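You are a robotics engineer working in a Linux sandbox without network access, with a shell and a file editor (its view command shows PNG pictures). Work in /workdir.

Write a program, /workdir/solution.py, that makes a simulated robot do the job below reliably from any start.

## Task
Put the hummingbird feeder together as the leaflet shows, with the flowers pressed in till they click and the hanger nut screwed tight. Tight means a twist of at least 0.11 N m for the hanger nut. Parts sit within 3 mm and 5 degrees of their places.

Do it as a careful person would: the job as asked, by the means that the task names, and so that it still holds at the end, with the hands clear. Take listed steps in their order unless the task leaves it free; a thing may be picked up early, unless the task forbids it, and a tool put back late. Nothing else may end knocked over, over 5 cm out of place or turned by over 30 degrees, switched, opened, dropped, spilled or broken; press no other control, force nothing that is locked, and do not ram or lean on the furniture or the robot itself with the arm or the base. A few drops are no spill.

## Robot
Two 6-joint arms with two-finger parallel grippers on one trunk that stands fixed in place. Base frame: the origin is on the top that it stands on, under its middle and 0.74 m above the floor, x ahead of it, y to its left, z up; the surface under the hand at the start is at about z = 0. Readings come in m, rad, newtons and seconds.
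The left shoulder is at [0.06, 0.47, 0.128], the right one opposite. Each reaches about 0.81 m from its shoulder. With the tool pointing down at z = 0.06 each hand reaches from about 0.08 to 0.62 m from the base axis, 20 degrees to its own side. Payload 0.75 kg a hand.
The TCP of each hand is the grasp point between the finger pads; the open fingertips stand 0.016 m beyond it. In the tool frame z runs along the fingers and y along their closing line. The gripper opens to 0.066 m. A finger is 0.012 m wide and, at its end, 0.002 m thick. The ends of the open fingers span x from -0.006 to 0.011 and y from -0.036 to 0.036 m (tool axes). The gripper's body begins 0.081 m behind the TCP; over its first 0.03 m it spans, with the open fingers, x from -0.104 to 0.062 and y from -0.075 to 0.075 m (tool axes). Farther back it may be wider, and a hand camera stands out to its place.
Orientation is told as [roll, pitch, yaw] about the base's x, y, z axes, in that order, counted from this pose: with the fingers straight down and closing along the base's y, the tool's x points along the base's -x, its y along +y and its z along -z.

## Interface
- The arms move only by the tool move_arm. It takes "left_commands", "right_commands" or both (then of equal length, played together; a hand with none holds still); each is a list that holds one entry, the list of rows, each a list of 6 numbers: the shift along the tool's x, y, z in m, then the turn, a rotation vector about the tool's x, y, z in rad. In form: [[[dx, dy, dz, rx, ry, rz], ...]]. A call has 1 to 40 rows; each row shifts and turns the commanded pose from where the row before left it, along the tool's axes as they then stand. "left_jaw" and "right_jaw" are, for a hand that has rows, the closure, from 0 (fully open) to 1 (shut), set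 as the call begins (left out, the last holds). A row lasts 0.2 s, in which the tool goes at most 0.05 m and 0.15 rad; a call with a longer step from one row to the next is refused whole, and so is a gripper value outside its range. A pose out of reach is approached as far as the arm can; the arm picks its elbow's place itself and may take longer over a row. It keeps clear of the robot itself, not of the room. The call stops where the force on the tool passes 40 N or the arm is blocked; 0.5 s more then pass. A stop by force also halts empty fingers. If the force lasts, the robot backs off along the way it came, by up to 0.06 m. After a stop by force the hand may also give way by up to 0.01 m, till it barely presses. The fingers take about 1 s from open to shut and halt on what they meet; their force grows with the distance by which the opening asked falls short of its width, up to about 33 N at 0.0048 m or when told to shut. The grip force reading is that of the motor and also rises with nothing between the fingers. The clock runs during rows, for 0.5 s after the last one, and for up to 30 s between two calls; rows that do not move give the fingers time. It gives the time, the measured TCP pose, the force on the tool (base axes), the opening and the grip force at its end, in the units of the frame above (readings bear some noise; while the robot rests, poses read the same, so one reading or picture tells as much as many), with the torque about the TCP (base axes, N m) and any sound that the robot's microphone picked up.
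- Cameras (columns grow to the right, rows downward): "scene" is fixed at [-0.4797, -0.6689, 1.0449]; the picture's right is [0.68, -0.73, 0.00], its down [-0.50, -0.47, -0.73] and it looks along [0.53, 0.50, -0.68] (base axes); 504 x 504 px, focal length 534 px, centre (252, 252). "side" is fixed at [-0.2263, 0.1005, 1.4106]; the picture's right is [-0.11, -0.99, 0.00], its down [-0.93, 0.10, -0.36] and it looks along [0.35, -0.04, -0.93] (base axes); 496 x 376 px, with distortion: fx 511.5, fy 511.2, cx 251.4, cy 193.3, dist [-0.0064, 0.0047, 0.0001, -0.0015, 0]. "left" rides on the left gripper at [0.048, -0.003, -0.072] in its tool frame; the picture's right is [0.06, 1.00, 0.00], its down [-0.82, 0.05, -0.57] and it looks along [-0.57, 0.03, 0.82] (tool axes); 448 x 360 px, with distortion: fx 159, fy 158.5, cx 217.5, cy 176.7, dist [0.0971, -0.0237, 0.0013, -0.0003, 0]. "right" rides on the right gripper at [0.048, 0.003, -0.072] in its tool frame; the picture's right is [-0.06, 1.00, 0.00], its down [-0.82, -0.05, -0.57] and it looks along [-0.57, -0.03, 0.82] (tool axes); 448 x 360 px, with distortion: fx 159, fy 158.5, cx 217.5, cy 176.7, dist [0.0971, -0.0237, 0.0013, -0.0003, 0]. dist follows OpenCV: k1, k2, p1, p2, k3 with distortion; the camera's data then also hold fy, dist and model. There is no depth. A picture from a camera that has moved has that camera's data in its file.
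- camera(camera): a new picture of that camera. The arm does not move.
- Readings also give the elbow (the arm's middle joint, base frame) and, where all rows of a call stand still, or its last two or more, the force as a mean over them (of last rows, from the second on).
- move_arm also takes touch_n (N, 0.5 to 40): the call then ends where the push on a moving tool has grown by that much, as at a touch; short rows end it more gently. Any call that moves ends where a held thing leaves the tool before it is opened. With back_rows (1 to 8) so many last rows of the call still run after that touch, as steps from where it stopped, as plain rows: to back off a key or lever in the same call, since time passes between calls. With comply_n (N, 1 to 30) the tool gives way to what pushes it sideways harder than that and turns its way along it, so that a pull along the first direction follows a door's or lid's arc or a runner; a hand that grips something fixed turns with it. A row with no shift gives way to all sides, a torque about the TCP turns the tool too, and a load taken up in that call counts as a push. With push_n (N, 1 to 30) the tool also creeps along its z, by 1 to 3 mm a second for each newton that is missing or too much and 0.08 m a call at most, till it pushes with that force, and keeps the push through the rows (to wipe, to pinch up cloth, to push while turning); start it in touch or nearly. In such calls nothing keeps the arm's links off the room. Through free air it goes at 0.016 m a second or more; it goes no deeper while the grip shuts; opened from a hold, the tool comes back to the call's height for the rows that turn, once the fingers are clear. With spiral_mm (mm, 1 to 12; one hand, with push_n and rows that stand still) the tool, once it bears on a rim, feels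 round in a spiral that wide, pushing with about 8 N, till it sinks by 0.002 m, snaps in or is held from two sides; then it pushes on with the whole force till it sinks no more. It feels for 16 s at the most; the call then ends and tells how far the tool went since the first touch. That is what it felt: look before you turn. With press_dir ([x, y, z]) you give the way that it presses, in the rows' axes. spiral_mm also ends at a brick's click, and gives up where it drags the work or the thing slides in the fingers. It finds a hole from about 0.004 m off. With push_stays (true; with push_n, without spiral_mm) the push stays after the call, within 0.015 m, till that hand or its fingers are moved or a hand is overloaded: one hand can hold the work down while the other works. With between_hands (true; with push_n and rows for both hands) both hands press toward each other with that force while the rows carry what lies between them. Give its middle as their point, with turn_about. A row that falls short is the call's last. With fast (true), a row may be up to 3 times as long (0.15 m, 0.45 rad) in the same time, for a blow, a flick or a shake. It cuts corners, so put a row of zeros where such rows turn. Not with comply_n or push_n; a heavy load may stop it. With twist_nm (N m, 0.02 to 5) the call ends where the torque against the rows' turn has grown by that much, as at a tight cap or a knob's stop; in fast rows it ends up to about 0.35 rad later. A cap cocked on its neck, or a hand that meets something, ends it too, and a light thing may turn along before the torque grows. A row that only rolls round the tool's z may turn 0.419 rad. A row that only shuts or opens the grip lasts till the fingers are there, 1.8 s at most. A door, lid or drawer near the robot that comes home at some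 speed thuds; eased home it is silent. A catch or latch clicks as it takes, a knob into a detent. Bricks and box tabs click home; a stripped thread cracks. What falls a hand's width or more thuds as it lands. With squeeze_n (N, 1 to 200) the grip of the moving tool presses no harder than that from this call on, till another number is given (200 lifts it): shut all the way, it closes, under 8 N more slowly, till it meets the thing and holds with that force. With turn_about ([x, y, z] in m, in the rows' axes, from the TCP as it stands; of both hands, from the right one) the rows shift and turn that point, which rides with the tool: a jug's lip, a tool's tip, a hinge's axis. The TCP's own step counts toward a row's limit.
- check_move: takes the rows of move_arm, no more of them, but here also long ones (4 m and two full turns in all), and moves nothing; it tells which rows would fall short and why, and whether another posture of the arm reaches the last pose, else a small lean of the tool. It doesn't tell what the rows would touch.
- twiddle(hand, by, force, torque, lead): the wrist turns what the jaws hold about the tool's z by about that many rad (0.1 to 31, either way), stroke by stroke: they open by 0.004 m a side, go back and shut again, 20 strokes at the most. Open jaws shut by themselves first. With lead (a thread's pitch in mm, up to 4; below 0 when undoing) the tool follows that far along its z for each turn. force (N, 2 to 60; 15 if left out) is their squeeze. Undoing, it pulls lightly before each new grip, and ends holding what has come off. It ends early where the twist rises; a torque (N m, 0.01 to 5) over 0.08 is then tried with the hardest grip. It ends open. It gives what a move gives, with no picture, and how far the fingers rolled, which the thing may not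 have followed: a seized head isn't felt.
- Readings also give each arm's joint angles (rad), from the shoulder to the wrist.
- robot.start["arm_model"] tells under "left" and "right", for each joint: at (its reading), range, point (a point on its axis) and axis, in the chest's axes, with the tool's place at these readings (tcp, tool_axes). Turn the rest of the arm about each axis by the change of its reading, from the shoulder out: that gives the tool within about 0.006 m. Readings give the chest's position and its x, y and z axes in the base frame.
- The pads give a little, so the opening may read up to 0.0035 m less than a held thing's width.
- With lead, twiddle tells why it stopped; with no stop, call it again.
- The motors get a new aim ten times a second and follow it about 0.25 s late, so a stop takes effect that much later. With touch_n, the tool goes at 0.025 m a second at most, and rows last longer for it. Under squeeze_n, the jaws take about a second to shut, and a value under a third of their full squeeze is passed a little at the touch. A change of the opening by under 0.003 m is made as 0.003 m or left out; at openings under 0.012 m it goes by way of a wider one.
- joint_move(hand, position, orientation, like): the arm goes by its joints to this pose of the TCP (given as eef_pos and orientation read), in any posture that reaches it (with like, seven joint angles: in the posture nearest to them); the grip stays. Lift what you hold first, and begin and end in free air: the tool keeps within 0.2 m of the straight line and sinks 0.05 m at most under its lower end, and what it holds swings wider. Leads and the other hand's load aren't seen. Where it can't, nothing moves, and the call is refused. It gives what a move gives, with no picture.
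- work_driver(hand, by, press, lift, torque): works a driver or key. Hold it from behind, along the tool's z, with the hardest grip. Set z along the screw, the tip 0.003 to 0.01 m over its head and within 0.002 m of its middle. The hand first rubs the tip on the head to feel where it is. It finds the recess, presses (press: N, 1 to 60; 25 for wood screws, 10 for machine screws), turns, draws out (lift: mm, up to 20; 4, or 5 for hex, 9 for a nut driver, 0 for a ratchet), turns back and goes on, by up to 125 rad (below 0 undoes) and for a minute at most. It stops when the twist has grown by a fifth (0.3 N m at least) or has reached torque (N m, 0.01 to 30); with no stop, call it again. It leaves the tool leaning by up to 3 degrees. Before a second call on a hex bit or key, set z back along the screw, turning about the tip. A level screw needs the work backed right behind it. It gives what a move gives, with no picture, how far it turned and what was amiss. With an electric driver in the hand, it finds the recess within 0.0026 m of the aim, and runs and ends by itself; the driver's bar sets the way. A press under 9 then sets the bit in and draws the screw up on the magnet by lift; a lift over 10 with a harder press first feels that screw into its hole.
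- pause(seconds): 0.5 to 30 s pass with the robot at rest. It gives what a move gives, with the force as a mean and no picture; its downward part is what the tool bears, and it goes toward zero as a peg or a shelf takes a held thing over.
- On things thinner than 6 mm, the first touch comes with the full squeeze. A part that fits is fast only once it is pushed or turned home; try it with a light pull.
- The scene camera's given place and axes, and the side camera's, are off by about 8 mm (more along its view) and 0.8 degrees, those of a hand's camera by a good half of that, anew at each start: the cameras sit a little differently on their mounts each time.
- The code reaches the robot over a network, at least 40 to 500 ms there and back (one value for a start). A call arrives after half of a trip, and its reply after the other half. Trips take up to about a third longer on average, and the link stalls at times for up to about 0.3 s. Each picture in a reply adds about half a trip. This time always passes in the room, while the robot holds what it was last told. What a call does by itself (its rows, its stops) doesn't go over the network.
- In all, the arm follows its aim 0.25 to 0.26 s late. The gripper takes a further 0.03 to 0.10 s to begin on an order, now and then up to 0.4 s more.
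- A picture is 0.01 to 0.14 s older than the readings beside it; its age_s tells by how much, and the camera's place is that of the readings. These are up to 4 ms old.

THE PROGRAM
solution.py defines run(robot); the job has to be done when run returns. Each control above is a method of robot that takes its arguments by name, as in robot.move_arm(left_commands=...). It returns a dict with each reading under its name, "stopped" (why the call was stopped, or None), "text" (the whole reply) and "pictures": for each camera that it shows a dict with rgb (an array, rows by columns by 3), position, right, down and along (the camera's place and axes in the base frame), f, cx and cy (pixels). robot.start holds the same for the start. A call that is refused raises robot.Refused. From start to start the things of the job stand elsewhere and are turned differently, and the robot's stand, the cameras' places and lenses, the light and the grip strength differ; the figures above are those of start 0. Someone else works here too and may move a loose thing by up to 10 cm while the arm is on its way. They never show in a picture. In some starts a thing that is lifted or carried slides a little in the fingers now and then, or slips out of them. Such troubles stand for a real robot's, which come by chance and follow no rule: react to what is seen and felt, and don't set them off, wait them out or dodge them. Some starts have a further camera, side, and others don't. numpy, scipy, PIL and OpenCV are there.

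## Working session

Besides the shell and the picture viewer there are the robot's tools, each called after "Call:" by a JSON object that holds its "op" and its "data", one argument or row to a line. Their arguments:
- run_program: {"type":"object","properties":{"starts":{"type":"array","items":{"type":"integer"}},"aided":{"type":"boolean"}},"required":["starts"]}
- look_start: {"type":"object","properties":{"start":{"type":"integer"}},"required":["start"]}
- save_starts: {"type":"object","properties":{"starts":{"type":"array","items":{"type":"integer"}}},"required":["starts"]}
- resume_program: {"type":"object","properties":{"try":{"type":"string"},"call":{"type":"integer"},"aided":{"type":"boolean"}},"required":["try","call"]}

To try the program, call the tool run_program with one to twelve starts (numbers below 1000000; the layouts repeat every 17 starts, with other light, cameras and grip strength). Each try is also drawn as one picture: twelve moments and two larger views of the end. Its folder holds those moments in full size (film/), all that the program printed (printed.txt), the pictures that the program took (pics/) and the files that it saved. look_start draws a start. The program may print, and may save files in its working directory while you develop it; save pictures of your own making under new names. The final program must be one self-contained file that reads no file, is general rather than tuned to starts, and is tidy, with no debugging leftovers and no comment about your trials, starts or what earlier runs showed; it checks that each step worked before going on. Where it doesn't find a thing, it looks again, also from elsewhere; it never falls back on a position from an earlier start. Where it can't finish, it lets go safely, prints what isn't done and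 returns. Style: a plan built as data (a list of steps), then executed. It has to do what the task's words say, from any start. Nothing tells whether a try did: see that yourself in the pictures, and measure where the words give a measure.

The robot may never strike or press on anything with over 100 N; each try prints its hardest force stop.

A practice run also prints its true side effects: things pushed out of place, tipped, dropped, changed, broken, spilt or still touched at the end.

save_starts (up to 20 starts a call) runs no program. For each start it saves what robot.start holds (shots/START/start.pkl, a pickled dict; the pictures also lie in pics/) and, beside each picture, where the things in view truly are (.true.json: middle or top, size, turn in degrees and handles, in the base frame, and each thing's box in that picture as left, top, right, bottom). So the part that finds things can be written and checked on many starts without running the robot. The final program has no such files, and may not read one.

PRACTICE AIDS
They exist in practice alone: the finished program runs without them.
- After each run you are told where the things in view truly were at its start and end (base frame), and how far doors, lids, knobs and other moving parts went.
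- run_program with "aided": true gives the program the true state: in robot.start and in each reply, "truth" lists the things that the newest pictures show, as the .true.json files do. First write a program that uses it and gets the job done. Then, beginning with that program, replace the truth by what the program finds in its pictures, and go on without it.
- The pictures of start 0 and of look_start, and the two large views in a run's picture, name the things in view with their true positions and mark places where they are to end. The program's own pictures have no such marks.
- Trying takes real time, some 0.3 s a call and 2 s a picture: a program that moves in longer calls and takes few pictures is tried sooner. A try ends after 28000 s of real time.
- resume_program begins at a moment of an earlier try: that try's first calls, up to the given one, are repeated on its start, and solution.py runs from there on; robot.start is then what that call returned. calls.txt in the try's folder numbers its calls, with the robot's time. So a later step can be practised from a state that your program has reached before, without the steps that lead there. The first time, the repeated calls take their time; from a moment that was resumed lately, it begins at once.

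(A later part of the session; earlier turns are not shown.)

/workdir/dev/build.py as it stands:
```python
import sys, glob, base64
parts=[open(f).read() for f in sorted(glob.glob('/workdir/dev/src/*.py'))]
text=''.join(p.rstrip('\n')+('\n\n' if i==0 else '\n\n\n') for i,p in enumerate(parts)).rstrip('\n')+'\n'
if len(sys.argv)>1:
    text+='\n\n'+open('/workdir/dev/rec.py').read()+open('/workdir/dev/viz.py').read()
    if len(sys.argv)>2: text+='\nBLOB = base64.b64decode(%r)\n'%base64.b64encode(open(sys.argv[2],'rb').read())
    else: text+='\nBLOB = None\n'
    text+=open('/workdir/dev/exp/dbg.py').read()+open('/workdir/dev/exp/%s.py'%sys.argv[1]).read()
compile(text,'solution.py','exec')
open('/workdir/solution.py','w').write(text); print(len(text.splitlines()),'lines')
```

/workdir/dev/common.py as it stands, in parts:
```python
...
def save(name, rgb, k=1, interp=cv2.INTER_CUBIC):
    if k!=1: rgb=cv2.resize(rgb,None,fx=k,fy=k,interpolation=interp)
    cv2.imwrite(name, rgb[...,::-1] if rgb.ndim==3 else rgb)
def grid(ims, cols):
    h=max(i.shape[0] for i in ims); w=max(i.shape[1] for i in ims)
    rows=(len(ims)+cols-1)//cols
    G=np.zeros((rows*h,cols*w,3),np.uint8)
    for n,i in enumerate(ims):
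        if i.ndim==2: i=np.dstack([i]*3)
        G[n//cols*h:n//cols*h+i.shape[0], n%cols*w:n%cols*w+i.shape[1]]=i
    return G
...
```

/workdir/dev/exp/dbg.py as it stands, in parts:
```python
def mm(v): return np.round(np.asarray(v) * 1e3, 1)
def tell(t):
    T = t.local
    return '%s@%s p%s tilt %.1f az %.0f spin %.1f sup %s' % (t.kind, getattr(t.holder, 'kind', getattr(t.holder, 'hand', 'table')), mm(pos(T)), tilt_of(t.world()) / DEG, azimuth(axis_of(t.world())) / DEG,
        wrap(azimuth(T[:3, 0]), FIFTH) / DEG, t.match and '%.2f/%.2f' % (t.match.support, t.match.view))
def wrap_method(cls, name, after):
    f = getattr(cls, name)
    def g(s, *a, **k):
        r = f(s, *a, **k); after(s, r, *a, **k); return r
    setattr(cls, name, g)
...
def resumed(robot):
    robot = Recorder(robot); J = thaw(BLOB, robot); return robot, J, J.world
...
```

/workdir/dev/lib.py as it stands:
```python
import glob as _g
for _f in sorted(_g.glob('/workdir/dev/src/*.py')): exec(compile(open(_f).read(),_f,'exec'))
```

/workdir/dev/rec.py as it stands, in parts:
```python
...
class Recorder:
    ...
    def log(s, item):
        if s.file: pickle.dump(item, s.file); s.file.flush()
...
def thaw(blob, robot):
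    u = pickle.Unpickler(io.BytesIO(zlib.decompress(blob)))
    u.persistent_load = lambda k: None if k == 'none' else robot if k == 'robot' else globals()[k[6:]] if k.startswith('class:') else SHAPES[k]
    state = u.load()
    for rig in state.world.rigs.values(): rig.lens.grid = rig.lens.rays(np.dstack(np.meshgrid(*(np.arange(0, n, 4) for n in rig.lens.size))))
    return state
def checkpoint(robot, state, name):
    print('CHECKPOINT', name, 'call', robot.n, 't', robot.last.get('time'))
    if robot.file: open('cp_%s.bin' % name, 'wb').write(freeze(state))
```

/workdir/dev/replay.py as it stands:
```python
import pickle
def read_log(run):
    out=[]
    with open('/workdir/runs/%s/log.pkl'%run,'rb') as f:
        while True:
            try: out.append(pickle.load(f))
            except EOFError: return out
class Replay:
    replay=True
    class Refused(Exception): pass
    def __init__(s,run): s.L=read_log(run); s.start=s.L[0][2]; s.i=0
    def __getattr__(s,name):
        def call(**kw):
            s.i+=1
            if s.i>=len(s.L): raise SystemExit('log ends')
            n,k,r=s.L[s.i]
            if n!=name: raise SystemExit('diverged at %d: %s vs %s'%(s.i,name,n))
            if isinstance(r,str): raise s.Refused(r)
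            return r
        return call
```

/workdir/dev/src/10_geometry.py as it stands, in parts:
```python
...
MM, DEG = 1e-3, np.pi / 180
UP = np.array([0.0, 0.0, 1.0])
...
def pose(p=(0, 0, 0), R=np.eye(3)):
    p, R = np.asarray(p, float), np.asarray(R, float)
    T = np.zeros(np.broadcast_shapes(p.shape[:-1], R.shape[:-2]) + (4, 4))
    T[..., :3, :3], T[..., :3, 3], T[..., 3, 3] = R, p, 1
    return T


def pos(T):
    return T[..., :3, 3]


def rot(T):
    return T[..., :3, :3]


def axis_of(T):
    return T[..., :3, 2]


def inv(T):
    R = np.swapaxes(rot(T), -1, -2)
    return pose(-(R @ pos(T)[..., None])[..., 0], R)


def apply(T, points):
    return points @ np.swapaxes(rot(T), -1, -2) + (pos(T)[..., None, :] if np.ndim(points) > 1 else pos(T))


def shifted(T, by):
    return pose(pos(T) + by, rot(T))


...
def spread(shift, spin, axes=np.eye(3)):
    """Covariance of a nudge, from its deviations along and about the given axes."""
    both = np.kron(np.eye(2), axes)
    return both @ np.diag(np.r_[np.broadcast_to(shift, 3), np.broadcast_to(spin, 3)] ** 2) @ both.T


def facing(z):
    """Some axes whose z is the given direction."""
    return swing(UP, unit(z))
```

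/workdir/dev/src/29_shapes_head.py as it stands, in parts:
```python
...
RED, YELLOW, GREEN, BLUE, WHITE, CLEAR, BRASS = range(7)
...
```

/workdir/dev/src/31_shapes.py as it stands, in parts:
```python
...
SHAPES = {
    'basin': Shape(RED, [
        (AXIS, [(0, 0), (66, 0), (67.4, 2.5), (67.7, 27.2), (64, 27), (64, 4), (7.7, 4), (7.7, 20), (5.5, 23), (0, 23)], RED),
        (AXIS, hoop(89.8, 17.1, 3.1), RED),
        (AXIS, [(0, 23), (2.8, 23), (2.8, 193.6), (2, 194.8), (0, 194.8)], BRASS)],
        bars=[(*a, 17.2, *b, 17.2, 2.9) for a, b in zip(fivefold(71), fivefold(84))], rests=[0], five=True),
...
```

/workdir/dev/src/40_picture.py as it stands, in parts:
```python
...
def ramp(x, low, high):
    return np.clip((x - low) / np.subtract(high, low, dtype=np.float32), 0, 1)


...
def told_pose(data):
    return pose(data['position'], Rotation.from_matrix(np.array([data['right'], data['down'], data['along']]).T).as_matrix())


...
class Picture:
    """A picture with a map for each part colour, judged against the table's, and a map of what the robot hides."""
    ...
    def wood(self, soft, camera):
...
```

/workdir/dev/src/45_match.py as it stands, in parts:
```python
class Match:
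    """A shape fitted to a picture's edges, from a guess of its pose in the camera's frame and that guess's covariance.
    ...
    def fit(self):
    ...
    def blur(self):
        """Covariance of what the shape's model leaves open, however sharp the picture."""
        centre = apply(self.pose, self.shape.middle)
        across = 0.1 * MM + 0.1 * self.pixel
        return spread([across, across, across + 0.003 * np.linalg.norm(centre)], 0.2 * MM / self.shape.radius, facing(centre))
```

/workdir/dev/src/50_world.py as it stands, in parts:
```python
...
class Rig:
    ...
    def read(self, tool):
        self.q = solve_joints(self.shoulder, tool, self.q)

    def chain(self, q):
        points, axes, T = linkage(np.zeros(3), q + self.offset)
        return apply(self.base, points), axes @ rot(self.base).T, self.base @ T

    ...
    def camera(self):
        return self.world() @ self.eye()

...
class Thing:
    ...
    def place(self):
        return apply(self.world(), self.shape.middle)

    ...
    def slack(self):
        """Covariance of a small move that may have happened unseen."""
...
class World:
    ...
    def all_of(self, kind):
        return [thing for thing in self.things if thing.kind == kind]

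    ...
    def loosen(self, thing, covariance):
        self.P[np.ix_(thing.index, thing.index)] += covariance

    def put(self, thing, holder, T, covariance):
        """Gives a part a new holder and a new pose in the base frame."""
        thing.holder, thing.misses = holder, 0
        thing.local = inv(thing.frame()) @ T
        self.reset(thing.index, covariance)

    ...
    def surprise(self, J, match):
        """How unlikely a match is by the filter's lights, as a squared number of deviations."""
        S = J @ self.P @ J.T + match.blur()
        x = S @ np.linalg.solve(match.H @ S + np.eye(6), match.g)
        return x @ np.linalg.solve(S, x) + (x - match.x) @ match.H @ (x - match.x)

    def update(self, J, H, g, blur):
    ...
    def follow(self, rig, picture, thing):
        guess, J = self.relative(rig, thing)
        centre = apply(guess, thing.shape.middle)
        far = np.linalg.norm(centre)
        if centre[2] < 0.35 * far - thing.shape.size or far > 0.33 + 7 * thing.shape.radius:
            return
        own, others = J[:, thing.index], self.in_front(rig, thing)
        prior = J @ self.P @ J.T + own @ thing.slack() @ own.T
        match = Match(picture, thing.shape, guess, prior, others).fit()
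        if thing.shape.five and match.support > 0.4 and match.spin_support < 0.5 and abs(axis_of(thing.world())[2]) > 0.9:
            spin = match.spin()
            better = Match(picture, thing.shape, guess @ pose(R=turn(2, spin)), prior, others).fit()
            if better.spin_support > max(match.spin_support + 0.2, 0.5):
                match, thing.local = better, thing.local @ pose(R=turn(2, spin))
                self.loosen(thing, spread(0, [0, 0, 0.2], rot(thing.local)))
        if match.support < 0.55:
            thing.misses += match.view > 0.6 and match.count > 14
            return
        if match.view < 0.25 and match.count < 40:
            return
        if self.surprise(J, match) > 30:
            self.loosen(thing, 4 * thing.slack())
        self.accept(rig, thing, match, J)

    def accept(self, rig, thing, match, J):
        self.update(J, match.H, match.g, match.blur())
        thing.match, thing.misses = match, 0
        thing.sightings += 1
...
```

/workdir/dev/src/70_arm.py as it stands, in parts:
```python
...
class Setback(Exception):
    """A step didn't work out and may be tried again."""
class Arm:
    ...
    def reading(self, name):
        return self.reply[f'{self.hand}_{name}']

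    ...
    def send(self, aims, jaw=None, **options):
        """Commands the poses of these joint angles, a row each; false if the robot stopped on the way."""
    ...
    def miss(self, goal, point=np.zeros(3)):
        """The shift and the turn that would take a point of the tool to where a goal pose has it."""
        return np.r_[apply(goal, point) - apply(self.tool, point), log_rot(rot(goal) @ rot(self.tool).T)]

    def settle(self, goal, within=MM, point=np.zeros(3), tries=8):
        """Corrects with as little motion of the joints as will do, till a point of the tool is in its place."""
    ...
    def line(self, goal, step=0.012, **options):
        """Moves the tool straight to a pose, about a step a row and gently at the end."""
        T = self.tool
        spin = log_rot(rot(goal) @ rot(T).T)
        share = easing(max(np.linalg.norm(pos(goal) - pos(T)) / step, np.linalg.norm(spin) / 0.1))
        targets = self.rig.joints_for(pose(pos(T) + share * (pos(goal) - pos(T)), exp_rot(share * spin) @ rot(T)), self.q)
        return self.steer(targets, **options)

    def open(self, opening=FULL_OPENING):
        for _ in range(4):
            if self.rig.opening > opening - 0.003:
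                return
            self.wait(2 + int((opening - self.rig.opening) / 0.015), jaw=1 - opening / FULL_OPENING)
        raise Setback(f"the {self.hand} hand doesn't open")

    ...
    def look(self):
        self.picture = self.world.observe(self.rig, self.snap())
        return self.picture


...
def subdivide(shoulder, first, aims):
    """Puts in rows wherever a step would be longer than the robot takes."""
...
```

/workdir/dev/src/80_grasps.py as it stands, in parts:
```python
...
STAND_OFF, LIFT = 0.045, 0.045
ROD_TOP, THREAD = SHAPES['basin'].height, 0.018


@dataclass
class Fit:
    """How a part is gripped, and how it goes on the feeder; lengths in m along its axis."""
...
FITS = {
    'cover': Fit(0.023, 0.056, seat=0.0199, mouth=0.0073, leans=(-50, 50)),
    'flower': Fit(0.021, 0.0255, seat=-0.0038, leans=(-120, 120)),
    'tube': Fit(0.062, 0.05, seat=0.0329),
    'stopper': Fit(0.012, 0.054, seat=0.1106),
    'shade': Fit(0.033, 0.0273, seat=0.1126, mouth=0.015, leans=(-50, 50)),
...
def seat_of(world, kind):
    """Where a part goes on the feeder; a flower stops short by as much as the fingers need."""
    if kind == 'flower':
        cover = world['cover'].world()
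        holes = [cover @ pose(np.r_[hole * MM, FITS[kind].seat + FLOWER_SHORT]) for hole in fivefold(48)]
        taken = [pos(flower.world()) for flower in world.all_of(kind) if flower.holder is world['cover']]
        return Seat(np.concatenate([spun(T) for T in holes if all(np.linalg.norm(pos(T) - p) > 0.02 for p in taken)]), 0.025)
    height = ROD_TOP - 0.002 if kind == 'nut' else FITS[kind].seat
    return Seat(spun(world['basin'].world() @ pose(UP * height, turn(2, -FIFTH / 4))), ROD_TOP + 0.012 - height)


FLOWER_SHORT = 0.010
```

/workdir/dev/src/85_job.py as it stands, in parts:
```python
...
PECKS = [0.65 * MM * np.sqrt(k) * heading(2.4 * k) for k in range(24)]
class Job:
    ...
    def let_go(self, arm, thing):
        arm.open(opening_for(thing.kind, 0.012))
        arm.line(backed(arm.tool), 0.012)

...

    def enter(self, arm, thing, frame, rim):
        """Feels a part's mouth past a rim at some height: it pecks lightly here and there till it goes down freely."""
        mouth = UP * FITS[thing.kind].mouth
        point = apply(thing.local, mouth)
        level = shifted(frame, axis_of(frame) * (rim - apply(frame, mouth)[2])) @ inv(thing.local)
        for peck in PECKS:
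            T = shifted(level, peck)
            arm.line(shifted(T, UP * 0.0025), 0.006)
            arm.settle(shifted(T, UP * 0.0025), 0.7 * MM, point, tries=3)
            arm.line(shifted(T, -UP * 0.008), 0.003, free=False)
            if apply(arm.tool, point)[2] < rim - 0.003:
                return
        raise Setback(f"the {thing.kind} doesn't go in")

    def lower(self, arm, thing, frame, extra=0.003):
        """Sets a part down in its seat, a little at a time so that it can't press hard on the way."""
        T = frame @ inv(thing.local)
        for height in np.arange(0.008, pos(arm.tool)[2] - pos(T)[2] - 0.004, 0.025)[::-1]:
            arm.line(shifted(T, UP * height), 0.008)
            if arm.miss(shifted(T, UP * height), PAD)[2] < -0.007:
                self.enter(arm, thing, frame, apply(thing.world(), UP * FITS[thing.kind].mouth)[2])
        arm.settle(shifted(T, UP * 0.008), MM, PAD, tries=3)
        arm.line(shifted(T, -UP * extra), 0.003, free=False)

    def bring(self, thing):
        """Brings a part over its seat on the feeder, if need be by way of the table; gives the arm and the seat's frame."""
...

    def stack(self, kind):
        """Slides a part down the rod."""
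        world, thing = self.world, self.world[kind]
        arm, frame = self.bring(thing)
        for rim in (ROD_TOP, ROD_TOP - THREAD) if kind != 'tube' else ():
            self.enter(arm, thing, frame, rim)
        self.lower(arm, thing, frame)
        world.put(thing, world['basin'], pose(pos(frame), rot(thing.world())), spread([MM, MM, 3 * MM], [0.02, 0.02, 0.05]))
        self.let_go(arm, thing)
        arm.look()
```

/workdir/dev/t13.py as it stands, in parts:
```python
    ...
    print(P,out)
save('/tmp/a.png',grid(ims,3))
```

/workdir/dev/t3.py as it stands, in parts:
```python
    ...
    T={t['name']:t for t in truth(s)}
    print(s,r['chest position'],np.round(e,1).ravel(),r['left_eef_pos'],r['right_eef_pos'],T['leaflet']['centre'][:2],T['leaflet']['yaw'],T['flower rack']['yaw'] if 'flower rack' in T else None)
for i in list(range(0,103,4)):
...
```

```bash
cd /workdir/dev; python3 - <<'E'
s=open('src/80_grasps.py').read()
s=s.replace("'flower': Fit(0.021, 0.0255, seat=-0.0038, leans=(-120, 120)),","'flower': Fit(0.0215, 0.0255, seat=0.0009, leans=(-120, 120)),")
s=s.replace("\n\nFLOWER_SHORT = 0.010","").replace("ROD_TOP, THREAD = SHAPES['basin'].height, 0.018\n","ROD_TOP, THREAD = SHAPES['basin'].height, 0.018\nPLATE, COLLAR, FLOWER_SHORT = 0.013, 0.027, 0.005\n")
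s=s.replace("if all(np.linalg.norm(pos(T) - p) > 0.02 for p in taken)]), 0.025)","if all(np.linalg.norm(pos(T) - p) > 0.02 for p in taken)]), 0.022)")
open('src/80_grasps.py','w').write(s)
s=open('src/70_arm.py').read()
s=s.replace("* 1e-3\n","* 1e-3\nSTIFFNESS = np.array([43, 290, 240, 10, 37, 10])\n",1)
s=s.replace("    def open(self,","""    def press(self, force, point, about=None):
        \"\"\"Has a point of the tool push down with a force, by the joints' stiffness; about are the joint angles to keep to.\"\"\"
        q = self.q if about is None else about
        points, axes, T = self.rig.chain(q)
        give = -force * np.cross(axes, apply(T, point) - points)[:, 2] / STIFFNESS
        aim = q + self.sag + give + self.slack * np.clip(give / self.slack, -1, 1)
        return self.send(subdivide(self.rig.shoulder, self.aim, np.linspace(self.aim, aim, 4)[1:]))

    def open(self,""")
open('src/70_arm.py','w').write(s)
s=open('src/85_job.py').read()
a=s.index("    def stack(self")
s=s[:a]+'''    def stack(self, kind):
        """Slides a part down the rod."""
        world, thing = self.world, self.world[kind]
        arm, frame = self.bring(thing)
        for rim in (ROD_TOP, ROD_TOP - THREAD) if kind != 'tube' else ():
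            self.enter(arm, thing, frame, rim)
        self.lower(arm, thing, frame)
        world.put(thing, world['basin'], pose(pos(frame), rot(thing.world())), spread([MM, MM, 3 * MM], [0.02, 0.02, 0.05]))
        self.let_go(arm, thing)
        arm.look()

    def push_home(self, arm, point):
        """Presses ever harder till there is a click."""
        arm.sounds = ''
        for force in (7, 12, 17, 22, 28):
            if not arm.press(force, point) or 'snap' in arm.sounds:
                break
        arm.press(0, point)
        return 'snap' in arm.sounds

    def plant(self):
        """Presses one more flower into the cover."""
        world, cover = self.world, self.world['cover']
        flower = min((t for t in world.all_of('flower') if not t.done), key=lambda t: np.linalg.norm(t.place() - cover.place()))
        arm, frame = self.bring(flower)
        self.enter(arm, flower, frame, apply(cover.world(), UP * PLATE)[2])
        flower.done = self.push_home(arm, pos(flower.local))
        world.put(flower, cover, pose(pos(frame) - UP * FLOWER_SHORT, rot(flower.world())), spread([MM, MM, 3 * MM], 0.05))
        self.let_go(arm, flower)
        arm.look()
'''
open('src/85_job.py','w').write(s)
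s=open('exp/dbg.py').read()
s+='''wrap_method(Arm, 'press', lambda a, r, force, point, about=None: print('#%d   press %s' % (a.robot.n, force), r, mm(apply(a.tool, point)), 'F', a.reading('force')))
def tr(robot, *names): print('TRUTH', [(o['name'], o['centre'], o['foot_top_z'], o['tilt']) for o in robot.truth or [] if o['centre'][2] > 0.02 and any(n in o['name'] for n in names)])
'''
open('exp/dbg.py','w').write(s)
E
cat > exp/e5.py <<'E'
def run(robot):
    robot, J, W = resumed(robot)
    for t in W.all_of('flower'): t.done = t.holder is W['cover']
    for k in range(4):
        J.plant(); print('PLANTED', [tell(t) for t in W.all_of('flower') if t.holder is W['cover']][-1], sum(t.done for t in W.things))
    checkpoint(robot, J, 'flowers')
    for kind in ('tube', 'stopper', 'shade', 'moat'):
        J.stack(kind); print('STACKED', tell(W[kind])); tr(robot, kind); checkpoint(robot, J, kind)
E
python3 build.py e5 ../runs/012_start0/cp_left.bin
```

```text
1851 lines
```

Call:
{"op": "resume_program", "data": {
  "try": "012_start0",
  "call": 156,
  "aided": true
}}

```text
start 0: the program crashed; ended at 573 s after 164 calls; force stops 0; side effects: none; picture: runs/014_start0/film.png
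truly, at the start (base frame, m): feeder basin middle [0.361, 0.019, 0.097], turned -89.0 degrees; feeder cover middle [0.384, 0.259, 0.014], turned -126.0 degrees; nectar tube middle [0.229, 0.282, 0.043], turned -33.0 degrees; tube stopper middle [0.214, 0.419, 0.009], turned 100.0 degrees; rain shade middle [0.513, -0.276, 0.021], turned 132.0 degrees; ant moat middle [0.167, -0.239, 0.011], turned 109.0 degrees; feeding flower middle [0.18, -0.147, 0.013], turned 135.0 degrees; feeding flower middle [0.17, -0.326, 0.013], turned -78.0 degrees; feeding flower middle [0.365, -0.368, 0.013], turned -115.0 degrees; feeding flower middle [0.504, -0.061, 0.013], turned -59.0 degrees; feeding flower middle [0.322, -0.294, 0.013], turned -163.0 degrees; hanger nut middle [0.278, -0.418, 0.014], turned -64.0 degrees; flower rack middle [0.26, -0.185, 0.011], turned -90.0 degrees; leaflet middle [0.628, 0.24, 0.133], turned -93.0 degrees
truly, at the end (base frame, m): feeder basin middle [0.359, 0.003, 0.097], turned -88.0 degrees; feeder cover middle [0.358, 0.003, 0.033], turned -139.0 degrees; nectar tube middle [0.229, 0.282, 0.043], turned -33.0 degrees; tube stopper middle [0.214, 0.419, 0.009], turned 100.0 degrees; rain shade middle [0.513, -0.276, 0.021], turned 132.0 degrees; ant moat middle [0.167, -0.239, 0.011], turned 109.0 degrees; feeding flower middle [0.334, -0.038, 0.033], turned -47.0 degrees; feeding flower middle [0.17, -0.326, 0.013], turned -78.0 degrees; feeding flower middle [0.354, 0.052, 0.04], turned -51.0 degrees; feeding flower middle [0.312, 0.014, 0.033], turned -143.0 degrees; feeding flower middle [0.39, -0.033, 0.033], turned 109.0 degrees; hanger nut middle [0.278, -0.418, 0.014], turned -64.0 degrees; flower rack middle [0.26, -0.185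, 0.011], turned -90.0 degrees
99 MISS ['flower'] 
PLANTED flower@cover p[-38.6 -28.3   2.3] tilt 1.7 az 157 spin 1.3 sup 0.99/0.99 3
#104 look left w66.0 ba0.81 co0.78 sh1.00 tu0.90 fl0.71 fl0.86 fl0.73 MISS ['flower'] 
#107 look left w66.0 ba0.72 co0.72 st0.85 tu0.84 fl0.91 fl0.96 MISS ['flower'] 
#111 look left w66.0 ba0.75 co0.70 st0.96 tu0.83 fl0.91 fl0.84 fl0.88 MISS ['flower'] 
#115 look right w37.7 ba0.76 co0.89 sh0.89 fl0.76 fl0.72 fl0.73 MISS ['flower'] 
#119 look left w66.0 ba0.78 co0.60 sh0.83 fl0.63 MISS ['flower'] 
#124 look right w37.7 ba0.69 co0.72 mo0.83 fl0.90 fl0.94 fl0.89 fl0.89 MISS ['flower'] 
#129 look left w66.0 ba0.80 co0.60 tu0.97 fl0.88 MISS ['flower'] 
#133 look right w37.7 ba0.74 co0.77 sh0.96 nu1.00 fl0.86 fl0.94 fl0.84 fl0.84 MISS ['flower'] 
#137 look left w66.0 st0.92 tu0.90 MISS ['flower'] 
#141 look right w37.7 ba0.84 co0.68 sh0.97 fl0.62 MISS ['flower', 'flower', 'flower'] 
#145 look left w66.0  MISS ['flower', 'flower', 'flower'] 
#149 look right w37.7 ba0.86 co0.68 sh0.99 mo0.86 fl0.78 fl0.94 MISS ['flower', 'flower'] 
#153 look right w37.7 mo0.72 fl0.95 MISS ['flower', 'flower'] 
#157 look left w66.0 ba0.82 st1.00 tu0.94 MISS ['flower', 'flower'] 
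#161 look right w37.7 sh0.94 MISS ['flower', 'flower'] 
#164 look right w37.7 ba0.71 mo0.85 nu0.92 fl0.66 MISS ['flower', 'flower'] 
Traceback (most recent call last):
  File "solution.py", line 1848, in run
    J.plant(); print('PLANTED', [tell(t) for t in W.all_of('flower') if t.holder is W['cover']][-1], sum(t.done for t in W.things))
    ~~~~~~~^^
  File "solution.py", line 1725, in plant
    arm, frame = self.bring(flower)
                 ~~~~~~~~~~^^^^^^^^
  File "solution.py", line 1690, in bring
    arm, seat = self.pick(thing, seat_of(self.world, thing.kind))
                ~~~~~~~~~^^^^^^^^^^^^^^^^^^^^^^^^^^^^^^^^^^^^^^^^
  File "solution.py", line 1592, in pick
    arm, T, target = self.approach(thing, seat)
                     ~~~~~~~~~~~~~^^^^^^^^^^^^^
  File "solution.py", line 1805, in g
    r = f(s, *a, **k); after(s, r, *a, **k); return r
  File "solution.py", line 1570, in approach
    self.search(thing)
    ~~~~~~~~~~~^^^^^^^
  File "solution.py", line 1563, in search
    raise Setback(f"the {thing.kind} isn't to be seen")
<run_path>.Setback: the flower isn't to be seen
```

```bash
cd /workdir/runs/014_start0; head -62 printed.txt | cut -c1-260
```

```text
#4 look right w47.8 ba0.81 fl0.99 MISS [] 
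APPROACH flower@table p[ 182.8 -143.9   -0. ] tilt 1.1 az -80 spin -9.3 sup 0.99/1.00 right pitch 24 final True q [ 1.31  0.45  1.56 -0.19  1.58 -0.21]
#12 look right w25.4 mo0.73 fl0.93 MISS [] flower@right p[-5.5  0.5 30. ] tilt 1.3 az -51 spin -13.5 sup 0.93/0.80
#16 look right w25.4 ba0.87 co0.90 sh0.98 fl0.73 fl0.95 MISS [] flower@right p[-5.6  0.6 29.8] tilt 0.5 az 97 spin -13.1 sup 0.95/0.79
#20 look right w25.4 ba0.94 co0.78 fl0.94 fl0.95 MISS [] flower@right p[-5.7  0.5 30.3] tilt 0.8 az 16 spin -13.4 sup 0.95/0.84
#29 ENTER flower rim 30.9: 2 pecks [-0.6  3.2  0. ] [ 0.1 -0.6 -7.7]
#30   press 7 True [332.5 -18.1  20.6] F [4.3, 7.7, 6.7]
   #31 t=297.2 move_arm None ['heard: snap']
#31   press 12 True [332.3 -19.4  20.2] F [2.4, 6.2, 12.0]
#32   press 0 True [332.7 -18.9  20.1] F [1.5, 3.2, 0.3]
#36 look right w37.2 ba0.78 co0.79 fl0.97 fl0.96 MISS [] 
PLANTED flower@cover p[-38.  -28.4   0.3] tilt 1.5 az 140 spin 0.5 sup 0.96/1.00 2
#39 look right w47.3 sh0.96 nu0.87 fl1.00 fl0.97 MISS [] 
APPROACH flower@table p[ 325.7 -291.5    0. ] tilt 0.6 az -138 spin -19.5 sup 1.00/1.00 right pitch 24 final True q [ 0.6   0.37  1.68 -0.07  1.54  0.06]
#49 look right w25.4 sh0.98 mo0.95 nu0.96 fl0.91 fl0.93 MISS [] flower@right p[-5.8 -0.3 32.5] tilt 1.1 az -166 spin 10.8 sup 0.91/0.84
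#53 look right w25.4 ba0.88 co0.86 sh1.00 fl0.97 fl0.76 fl0.97 MISS [] flower@right p[-5.1 -0.2 31.9] tilt 0.6 az -58 spin 10.6 sup 0.97/0.80
#57 look right w25.4 ba0.94 co0.80 sh1.00 fl0.96 fl0.89 fl0.94 MISS [] flower@right p[-4.9 -0.1 31.7] tilt 0.2 az -118 spin 10.5 sup 0.96/0.82
#61 ENTER flower rim 31.1: 1 pecks [ 0.1 -0.3 -8.3]
   #62 t=336.2 move_arm None ['heard: snap']
#62   press 7 True [389.9 -25.9  19.3] F [1.5, 4.6, 11.7]
#63   press 0 True [390.  -25.8  19.2] F [-1.5, -1.7, -0.2]
#67 look right w37.4 ba0.75 co0.83 sh0.99 fl0.96 fl0.82 fl0.99 MISS [] 
PLANTED flower@cover p[-38.9 -28.2   2. ] tilt 0.9 az 140 spin 1.0 sup 0.99/1.00 3
#70 look right w47.5 nu0.85 fl0.87 MISS [] 
APPROACH flower@table p[ 368.8 -365.3   -0. ] tilt 0.5 az -101 spin 29.1 sup 0.87/1.00 right pitch 42 final True q [ 0.76  0.41  1.77 -0.61  1.54 -0.64]
#76 look right w25.2 nu0.87 fl0.92 MISS [] flower@right p[-10.9   0.7  26.4] tilt 3.2 az -54 spin 30.3 sup 0.92/0.78
#80 look right w25.2 ba0.91 co0.80 fl0.78 fl0.74 fl0.91 MISS [] flower@right p[-10.4   0.4  32.8] tilt 7.3 az -47 spin 29.7 sup 0.78/0.94
#85 look right w25.2 ba0.86 co0.78 fl0.90 fl0.70 fl1.00 MISS [] flower@right p[-10.3   0.4  33.6] tilt 0.5 az -147 spin 29.3 sup 0.70/0.94
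#89 ENTER flower rim 31.1: 1 pecks [ 1.6  0.6 -5.9]
#90   press 7 True [367.7  64.6  25.4] F [1.9, -3.7, 12.8]
#91   press 12 True [366.   63.9  25. ] F [4.9, 1.5, 18.9]
#92   press 17 True [363.9  63.7  24.6] F [6.4, 3.5, 23.4]
#93   press 22 True [357.3  65.2  22.8] F [7.8, 6.5, 25.6]
#94   press 28 True [350.6  66.2  21. ] F [5.7, 4.1, 29.0]
#95   press 0 True [349.4  66.8  20.5] F [1.6, 5.4, 1.1]
#99 look right w37.7 ba0.83 co0.77 fl0.94 fl0.99 MISS ['flower'] 
PLANTED flower@cover p[-38.6 -28.3   2.3] tilt 1.7 az 157 spin 1.3 sup 0.99/0.99 3
#104 look left w66.0 ba0.81 co0.78 sh1.00 tu0.90 fl0.71 fl0.86 fl0.73 MISS ['flower'] 
#107 look left w66.0 ba0.72 co0.72 st0.85 tu0.84 fl0.91 fl0.96 MISS ['flower'] 
#111 look left w66.0 ba0.75 co0.70 st0.96 tu0.83 fl0.91 fl0.84 fl0.88 MISS ['flower'] 
#115 look right w37.7 ba0.76 co0.89 sh0.89 fl0.76 fl0.72 fl0.73 MISS ['flower'] 
#119 look left w66.0 ba0.78 co0.60 sh0.83 fl0.63 MISS ['flower'] 
#124 look right w37.7 ba0.69 co0.72 mo0.83 fl0.90 fl0.94 fl0.89 fl0.89 MISS ['flower'] 
#129 look left w66.0 ba0.80 co0.60 tu0.97 fl0.88 MISS ['flower'] 
#133 look right w37.7 ba0.74 co0.77 sh0.96 nu1.00 fl0.86 fl0.94 fl0.84 fl0.84 MISS ['flower'] 
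#137 look left w66.0 st0.92 tu0.90 MISS ['flower'] 
#141 look right w37.7 ba0.84 co0.68 sh0.97 fl0.62 MISS ['flower', 'flower', 'flower'] 
#145 look left w66.0  MISS ['flower', 'flower', 'flower'] 
#149 look right w37.7 ba0.86 co0.68 sh0.99 mo0.86 fl0.78 fl0.94 MISS ['flower', 'flower'] 
#153 look right w37.7 mo0.72 fl0.95 MISS ['flower', 'flower'] 
#157 look left w66.0 ba0.82 st1.00 tu0.94 MISS ['flower', 'flower'] 
#161 look right w37.7 sh0.94 MISS ['flower', 'flower'] 
#164 look right w37.7 ba0.71 mo0.85 nu0.92 fl0.66 MISS ['flower', 'flower'] 
Traceback (most recent call last):
  File "solution.py", line 1848, in run
    J.plant(); print('PLANTED', [tell(t) for t in W.all_of('flower') if t.holder is W['cover']][-1], sum(t.done for t in W.things))
    ~~~~~~~^^
  File "solution.py", line 1725, in plant
```

```bash
cd /workdir/runs/014_start0; cat > /workdir/dev/vv.py <<'E'
"""vv.py RUN n,n,n [x0,y0,x1,y1 (half-size px)] [zoom] [cols]: overlay crops into /tmp/a.png"""
import sys, glob, cv2, numpy as np
from common import grid
run=glob.glob('/workdir/runs/%s*'%sys.argv[1])[0]; box=eval(sys.argv[3]) if len(sys.argv)>3 else (0,0,448,260); k=float(sys.argv[4]) if len(sys.argv)>4 else 1
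ims=[]
for n in sys.argv[2].split(','):
    a=cv2.imread(glob.glob(run+'/v%04d_*.jpg'%int(n))[0])[2*box[1]:2*box[3],2*box[0]:2*box[2]]
    a=cv2.resize(a,None,fx=k,fy=k,interpolation=cv2.INTER_CUBIC if k>1 else cv2.INTER_AREA); cv2.putText(a,n,(3,16),0,.6,(255,255,255),2); ims.append(a)
cv2.imwrite('/tmp/a.png',grid(ims,int(sys.argv[5]) if len(sys.argv)>5 else 2))
E
cd /workdir/dev; python3 vv.py 014 76,80,85,99 130,60,310,230 1.6
```

```text
(no output)
```

View /tmp/a.png

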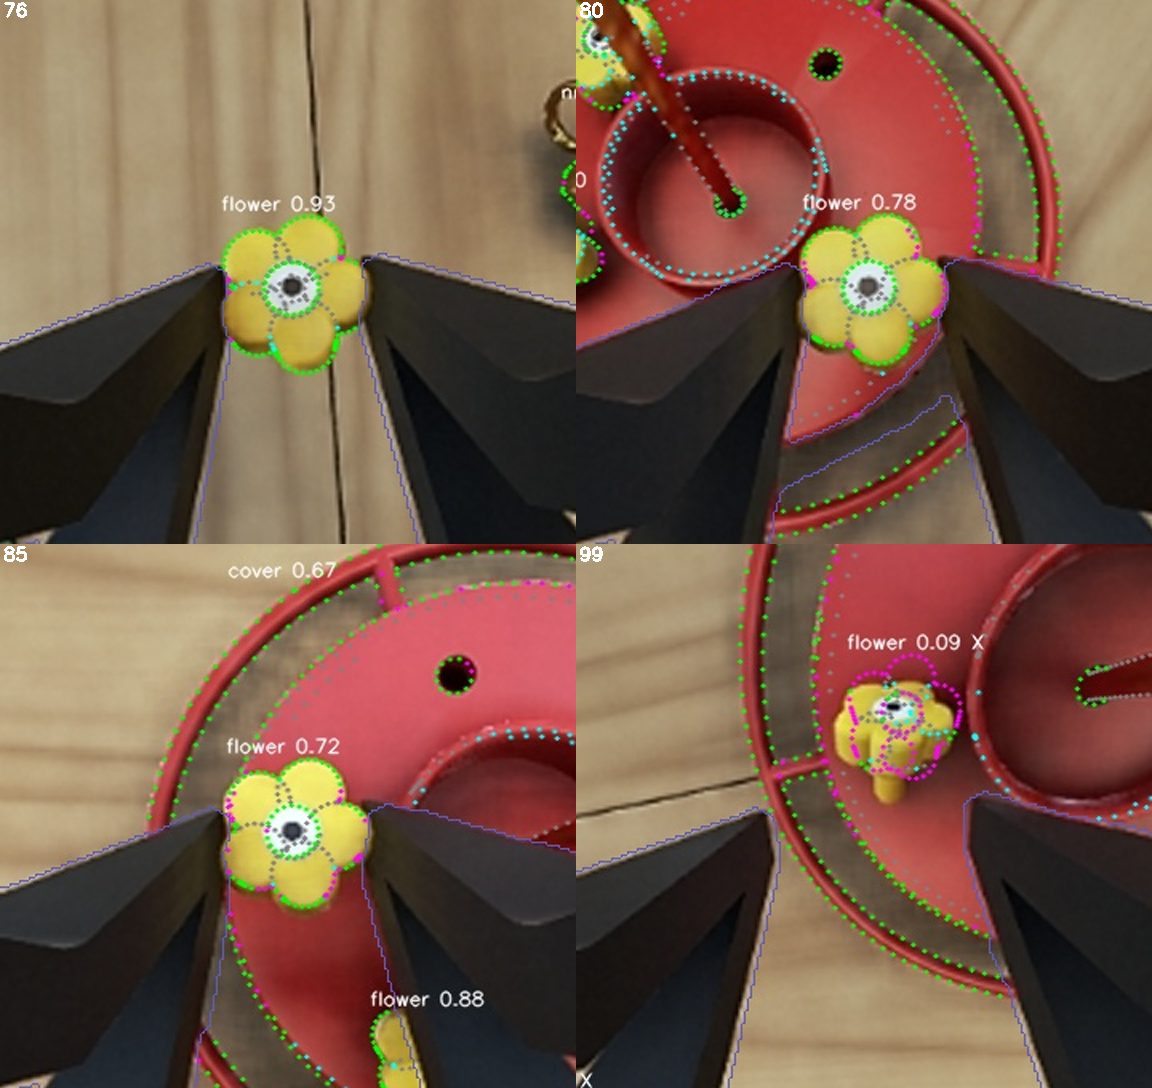

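```bash
cd /workdir/dev; python3 - <<'E'
from common import *
from replay import *
L=read_log('014_start0'); ims=[]
for n in (12,16,20,76,80,85):
    d=L[n][2]['pictures']['right']; a=d['rgb'][115:190,185:260]
    a=cv2.resize(a,None,fx=7,fy=7,interpolation=cv2.INTER_CUBIC); cv2.putText(a,str(n),(3,16),0,.6,(255,255,255),2); ims.append(a)
    print(n,[ (o['centre'],o['tilt'],o['yaw']) for o in L[n][2]['truth'] if 'flower'in o['name'] and o['centre'][2]>0.05], L[n-1][2]['right_eef_pos'], L[n-1][2]['right_grip_width'], L[n-1][2]['right_grip_force'])
save('/tmp/a.png',grid(ims,3))
E
```

```text
12 [([0.18, -0.147, 0.057], 1, 135.0)] [0.1926, -0.1392, 0.0728] 0.0254 33.1
16 [([0.416, -0.01, 0.117], 1, -10.0)] [0.4213, -0.0148, 0.1211] 0.0254 33.1
20 [([0.331, -0.02, 0.057], 1, -57.0)] [0.328, -0.0258, 0.065] 0.0254 32.7
76 [([0.365, -0.367, 0.058], 1, -115.0)] [0.3784, -0.3539, 0.0804] 0.0252 32.9
80 [([0.418, -0.003, 0.066], 2, 98.0)] [0.4179, -0.0108, 0.0619] 0.0252 33.0
85 [([0.36, 0.062, 0.061], 6, -21.0)] [0.3539, 0.0686, 0.0791] 0.0252 32.6
```

View /tmp/a.png

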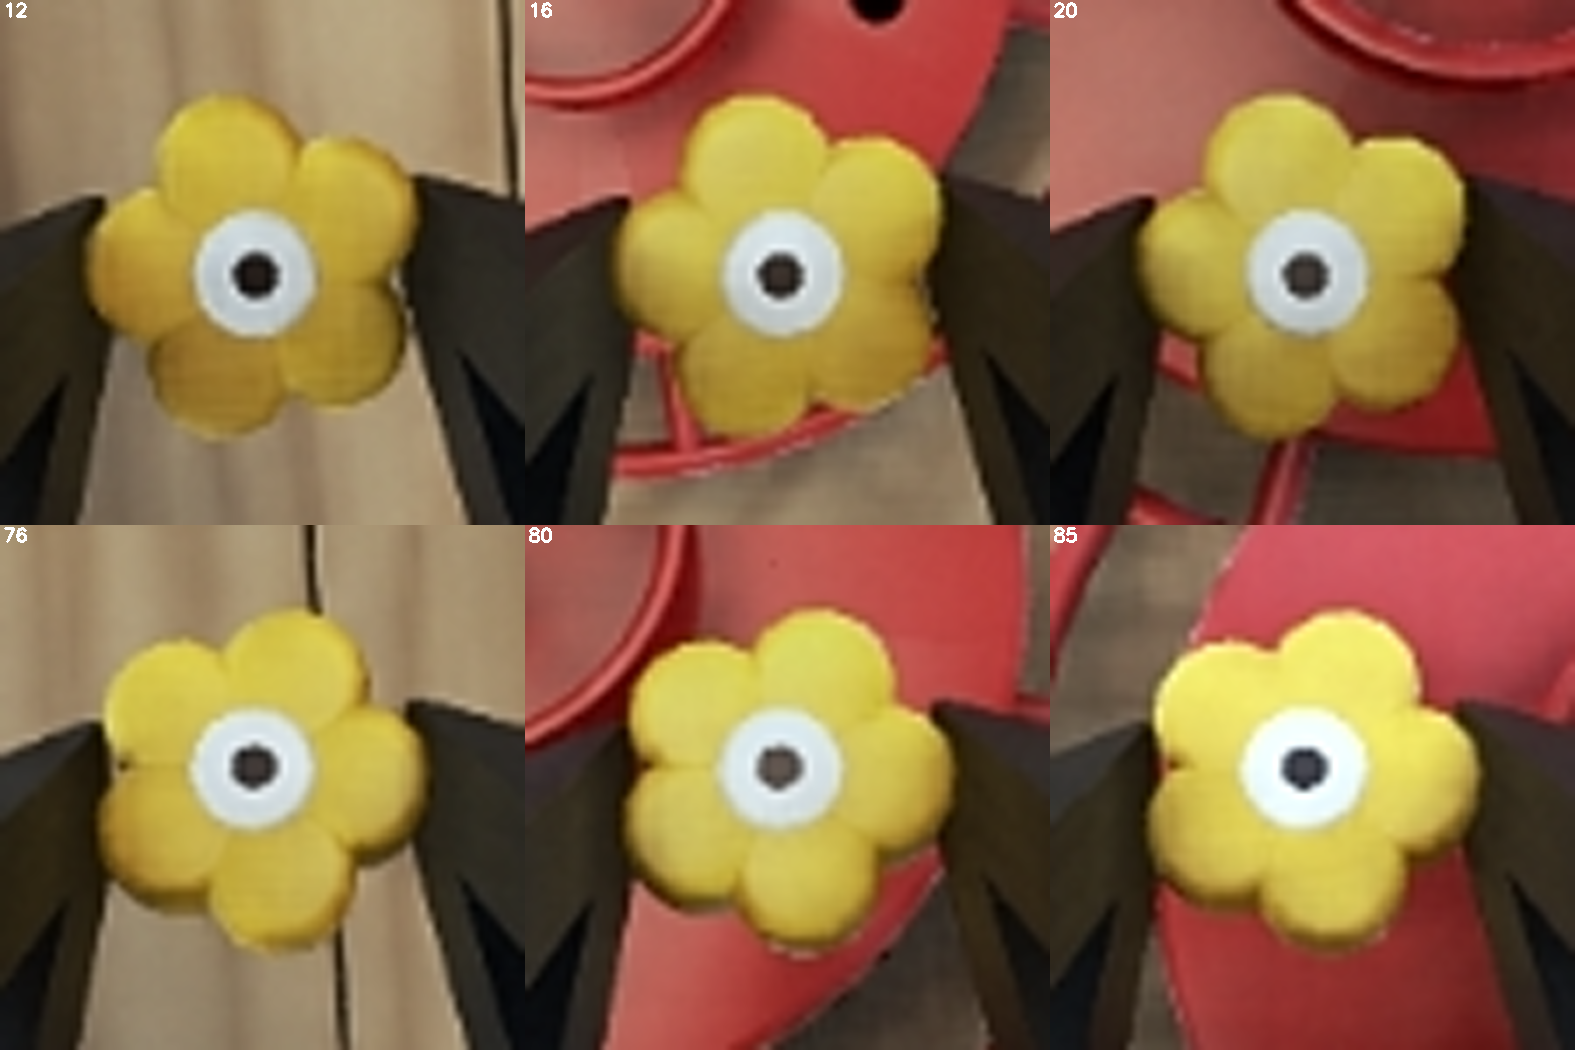

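```bash
cd /workdir/dev; cat > t15.py <<'E'
from common import *
from replay import *
exec(open('lib.py').read()); exec(open('rec.py').read()); exec(open('viz.py').read())
J=thaw(open('../runs/012_start0/cp_left.bin','rb').read(),None); W=J.world; rig=W.rigs['right']
ims=[]
for run,n,box in (('014_start0',80,(115,190,185,260)),('014_start0',99,(85,160,180,255)),('013_start0',5,(95,170,180,255))):
    d=read_log(run)[n][2]['pictures']['right']; rig.read(told_pose(d)@inv(rig.mount)); p=Picture(d['rgb'],rig.lens,rig.camera())
    soft=cv2.GaussianBlur(p.rgb,(0,0),.6); wood=p.wood(soft,rig.camera())
    r,g,b=np.moveaxis(np.log(soft*(np.mean(wood)/wood)+.07*np.mean(wood)),-1,0); warm,gold=r-g,g-b
    s=np.s_[box[0]:box[1],box[2]:box[3]]
    for a in (d['rgb'],p.maps[YELLOW]*255,ramp(gold,-.5,1)*255,ramp(warm,-.5,1)*255,p.maps[RED]*255):
        ims.append(cv2.resize(a[s].astype(np.uint8),None,fx=4.5,fy=4.5,interpolation=0))
    if n==80: 
        for y in range(168,180): print(y,d['rgb'][y,207],'%.2f %.2f'%(warm[y,207],gold[y,207]),'%.2f'%p.maps[YELLOW][y,207])
save('/tmp/a.png',grid(ims,5))
E
python3 t15.py
```

```text
168 [96 69 12] 0.18 0.96 1.00
169 [95 57 21] 0.32 0.51 0.39
170 [143  84  63] 0.36 0.05 0.00
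171 [184 107  92] 0.40 -0.09 0.00
172 [186 100  89] 0.45 -0.13 0.00
173 [186  96  86] 0.49 -0.14 0.00
174 [187  96  86] 0.50 -0.14 0.00
175 [188  95  86] 0.51 -0.14 0.00
176 [187  94  85] 0.51 -0.14 0.00
177 [187  94  85] 0.52 -0.15 0.00
178 [187  93  84] 0.53 -0.14 0.00
179 [188  92  83] 0.54 -0.14 0.00
```

View /tmp/a.png

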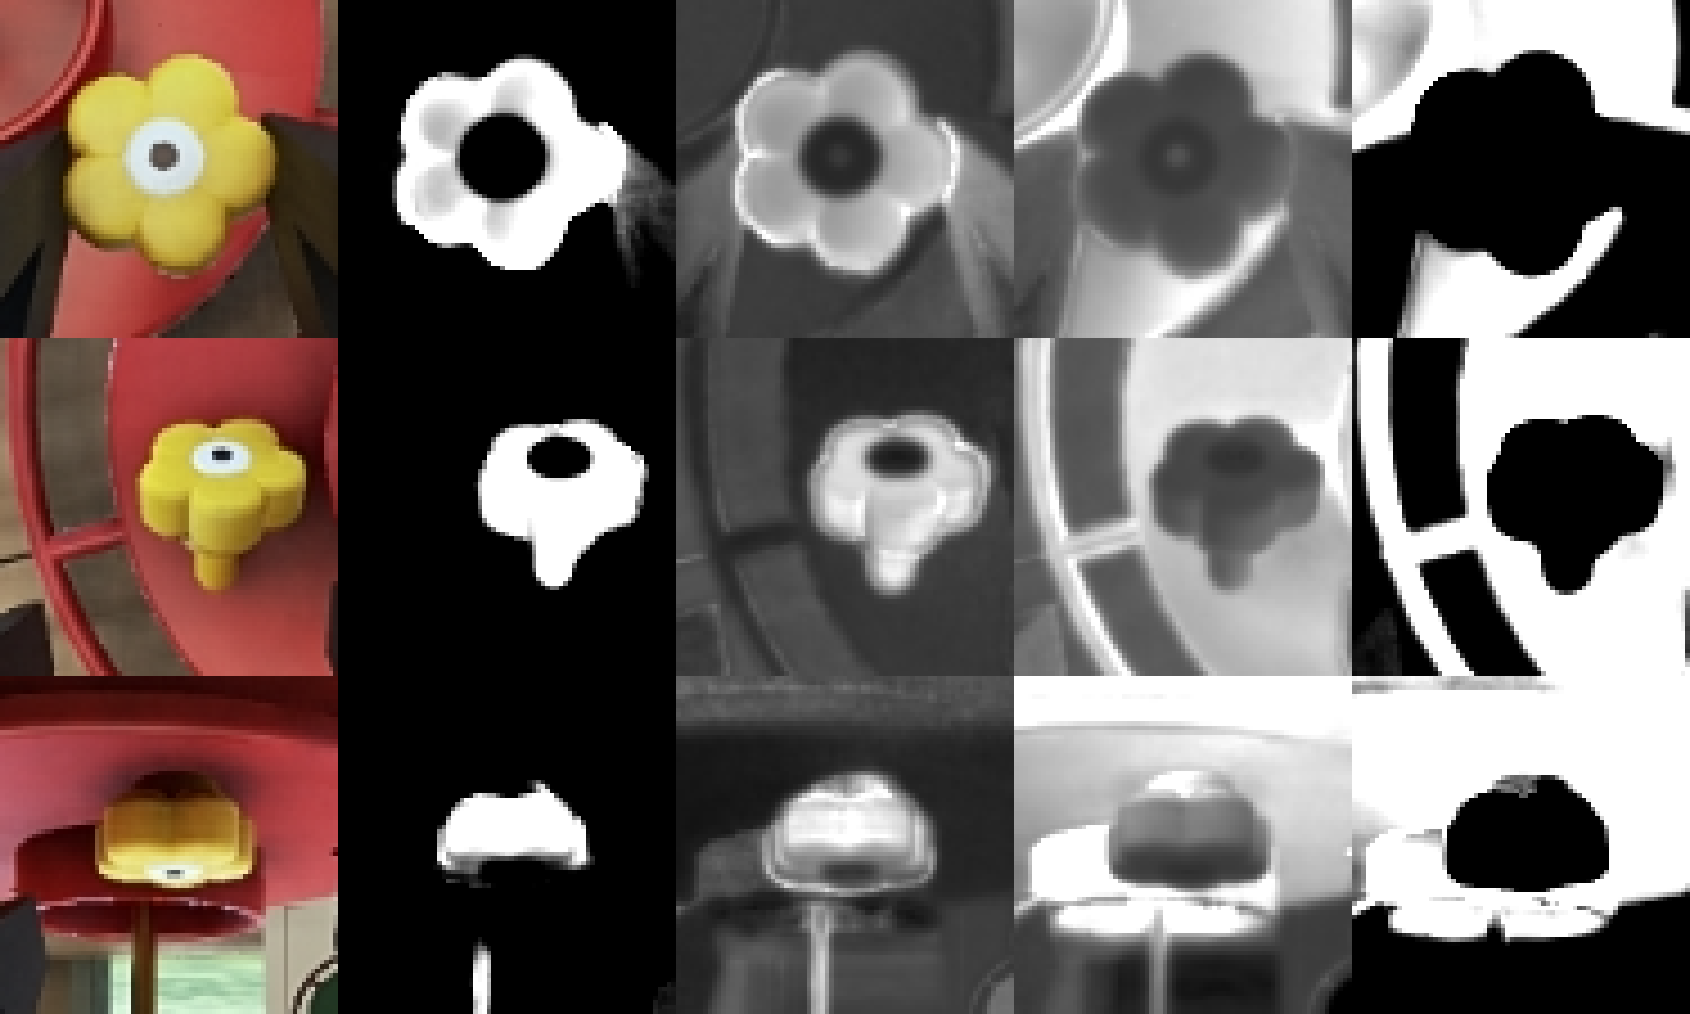

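```bash
cd /workdir/dev; python3 - <<'E'
s=open('src/50_world.py').read()
s=s.replace("""        if self.surprise(J, match) > 30:
            self.loosen(thing, 4 * thing.slack())
        self.accept(rig, thing, match, J)

    def accept(self, rig, thing, match, J):
        self.update(J, match.H, match.g, match.blur())
""","""        if self.surprise(J, match) > 20:
            unmoved = Match(picture, thing.shape, match.guess, J @ self.P @ J.T + match.blur(), others).fit()
            if match.support > unmoved.support + 0.12:
                self.loosen(thing, 4 * thing.slack())
            else:
                match = unmoved
        self.accept(rig, thing, match, J)

    def accept(self, rig, thing, match, J):
        doubt = max(1, self.surprise(J, match) / 8)
        self.update(J, match.H / doubt, match.g / doubt, match.blur() * doubt)
""")
open('src/50_world.py','w').write(s)
s=open('src/45_match.py').read()
s=s.replace("0.2 * MM / self.shape.radius, facing(centre))","2 * across / self.shape.radius, facing(centre))")
open('src/45_match.py','w').write(s)
s=open('src/85_job.py').read()
a=s.index("    def enter(self"); b=s.index("    def lower(self")
s=s[:a]+'''    def enter(self, arm, thing, frame, rim):
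        """Feels a part's mouth past a rim at some height: it pecks lightly here and there till it goes down freely."""
        mouth = UP * FITS[thing.kind].mouth
        point = apply(thing.local, mouth)
        level = shifted(frame, axis_of(frame) * (rim - apply(frame, mouth)[2])) @ inv(thing.local)
        felt = 0.0
        for peck in PECKS:
            T = shifted(level, peck + UP * felt)
            arm.line(shifted(T, UP * 0.0025), 0.006)
            arm.settle(shifted(T, UP * 0.0025), 0.7 * MM, point, tries=3)
            for aim, needed in ((0.008, 0.003), (0.013, 0.0075)):
                arm.line(shifted(T, -UP * aim), 0.003, free=False)
                depth = arm.miss(T, point)[2]
                if depth < needed:
                    felt = np.clip(felt - 0.7 * depth, -0.006, 0.006)
                    break
            else:
                return
        raise Setback(f"the {thing.kind} doesn't go in")

'''+s[b:]
s=s.replace("""        arm.sounds = ''
        for force in (7, 12, 17, 22, 28):
            if not arm.press(force, point) or 'snap' in arm.sounds:
                break
        arm.press(0, point)""","""        q, at = arm.q.copy(), apply(arm.tool, point)
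        for force in (7, 12, 17, 22, 28):
            if 'snap' in arm.sounds or not arm.press(force, point, q) or np.linalg.norm((apply(arm.tool, point) - at)[:2]) > 0.004:
                break
        arm.press(0, point)""")
s=s.replace("        self.enter(arm, flower, frame, apply(","        arm.sounds = ''\n        self.enter(arm, flower, frame, apply(")
s=s.replace("        arm.sounds = ''\n        self.enter","        arm.sounds = ''\n        self.enter")
s=s.replace("        self.let_go(arm, flower)\n        arm.look()\n","        self.let_go(arm, flower)\n        arm.look()\n        return flower\n")
open('src/85_job.py','w').write(s)
E
cat > exp/e5.py <<'E'
def run(robot):
    robot, J, W = resumed(robot)
    for t in W.all_of('flower'): t.done = t.holder is W['cover']
    for k in range(4):
        print('PLANTED', tell(J.plant()), sum(t.done for t in W.things))
    checkpoint(robot, J, 'flowers')
    for kind in ('tube', 'stopper', 'shade', 'moat'):
        J.stack(kind); print('STACKED', tell(W[kind])); tr(robot, kind); checkpoint(robot, J, kind)
E
python3 build.py e5 ../runs/012_start0/cp_left.bin
```

```text
1864 lines
```

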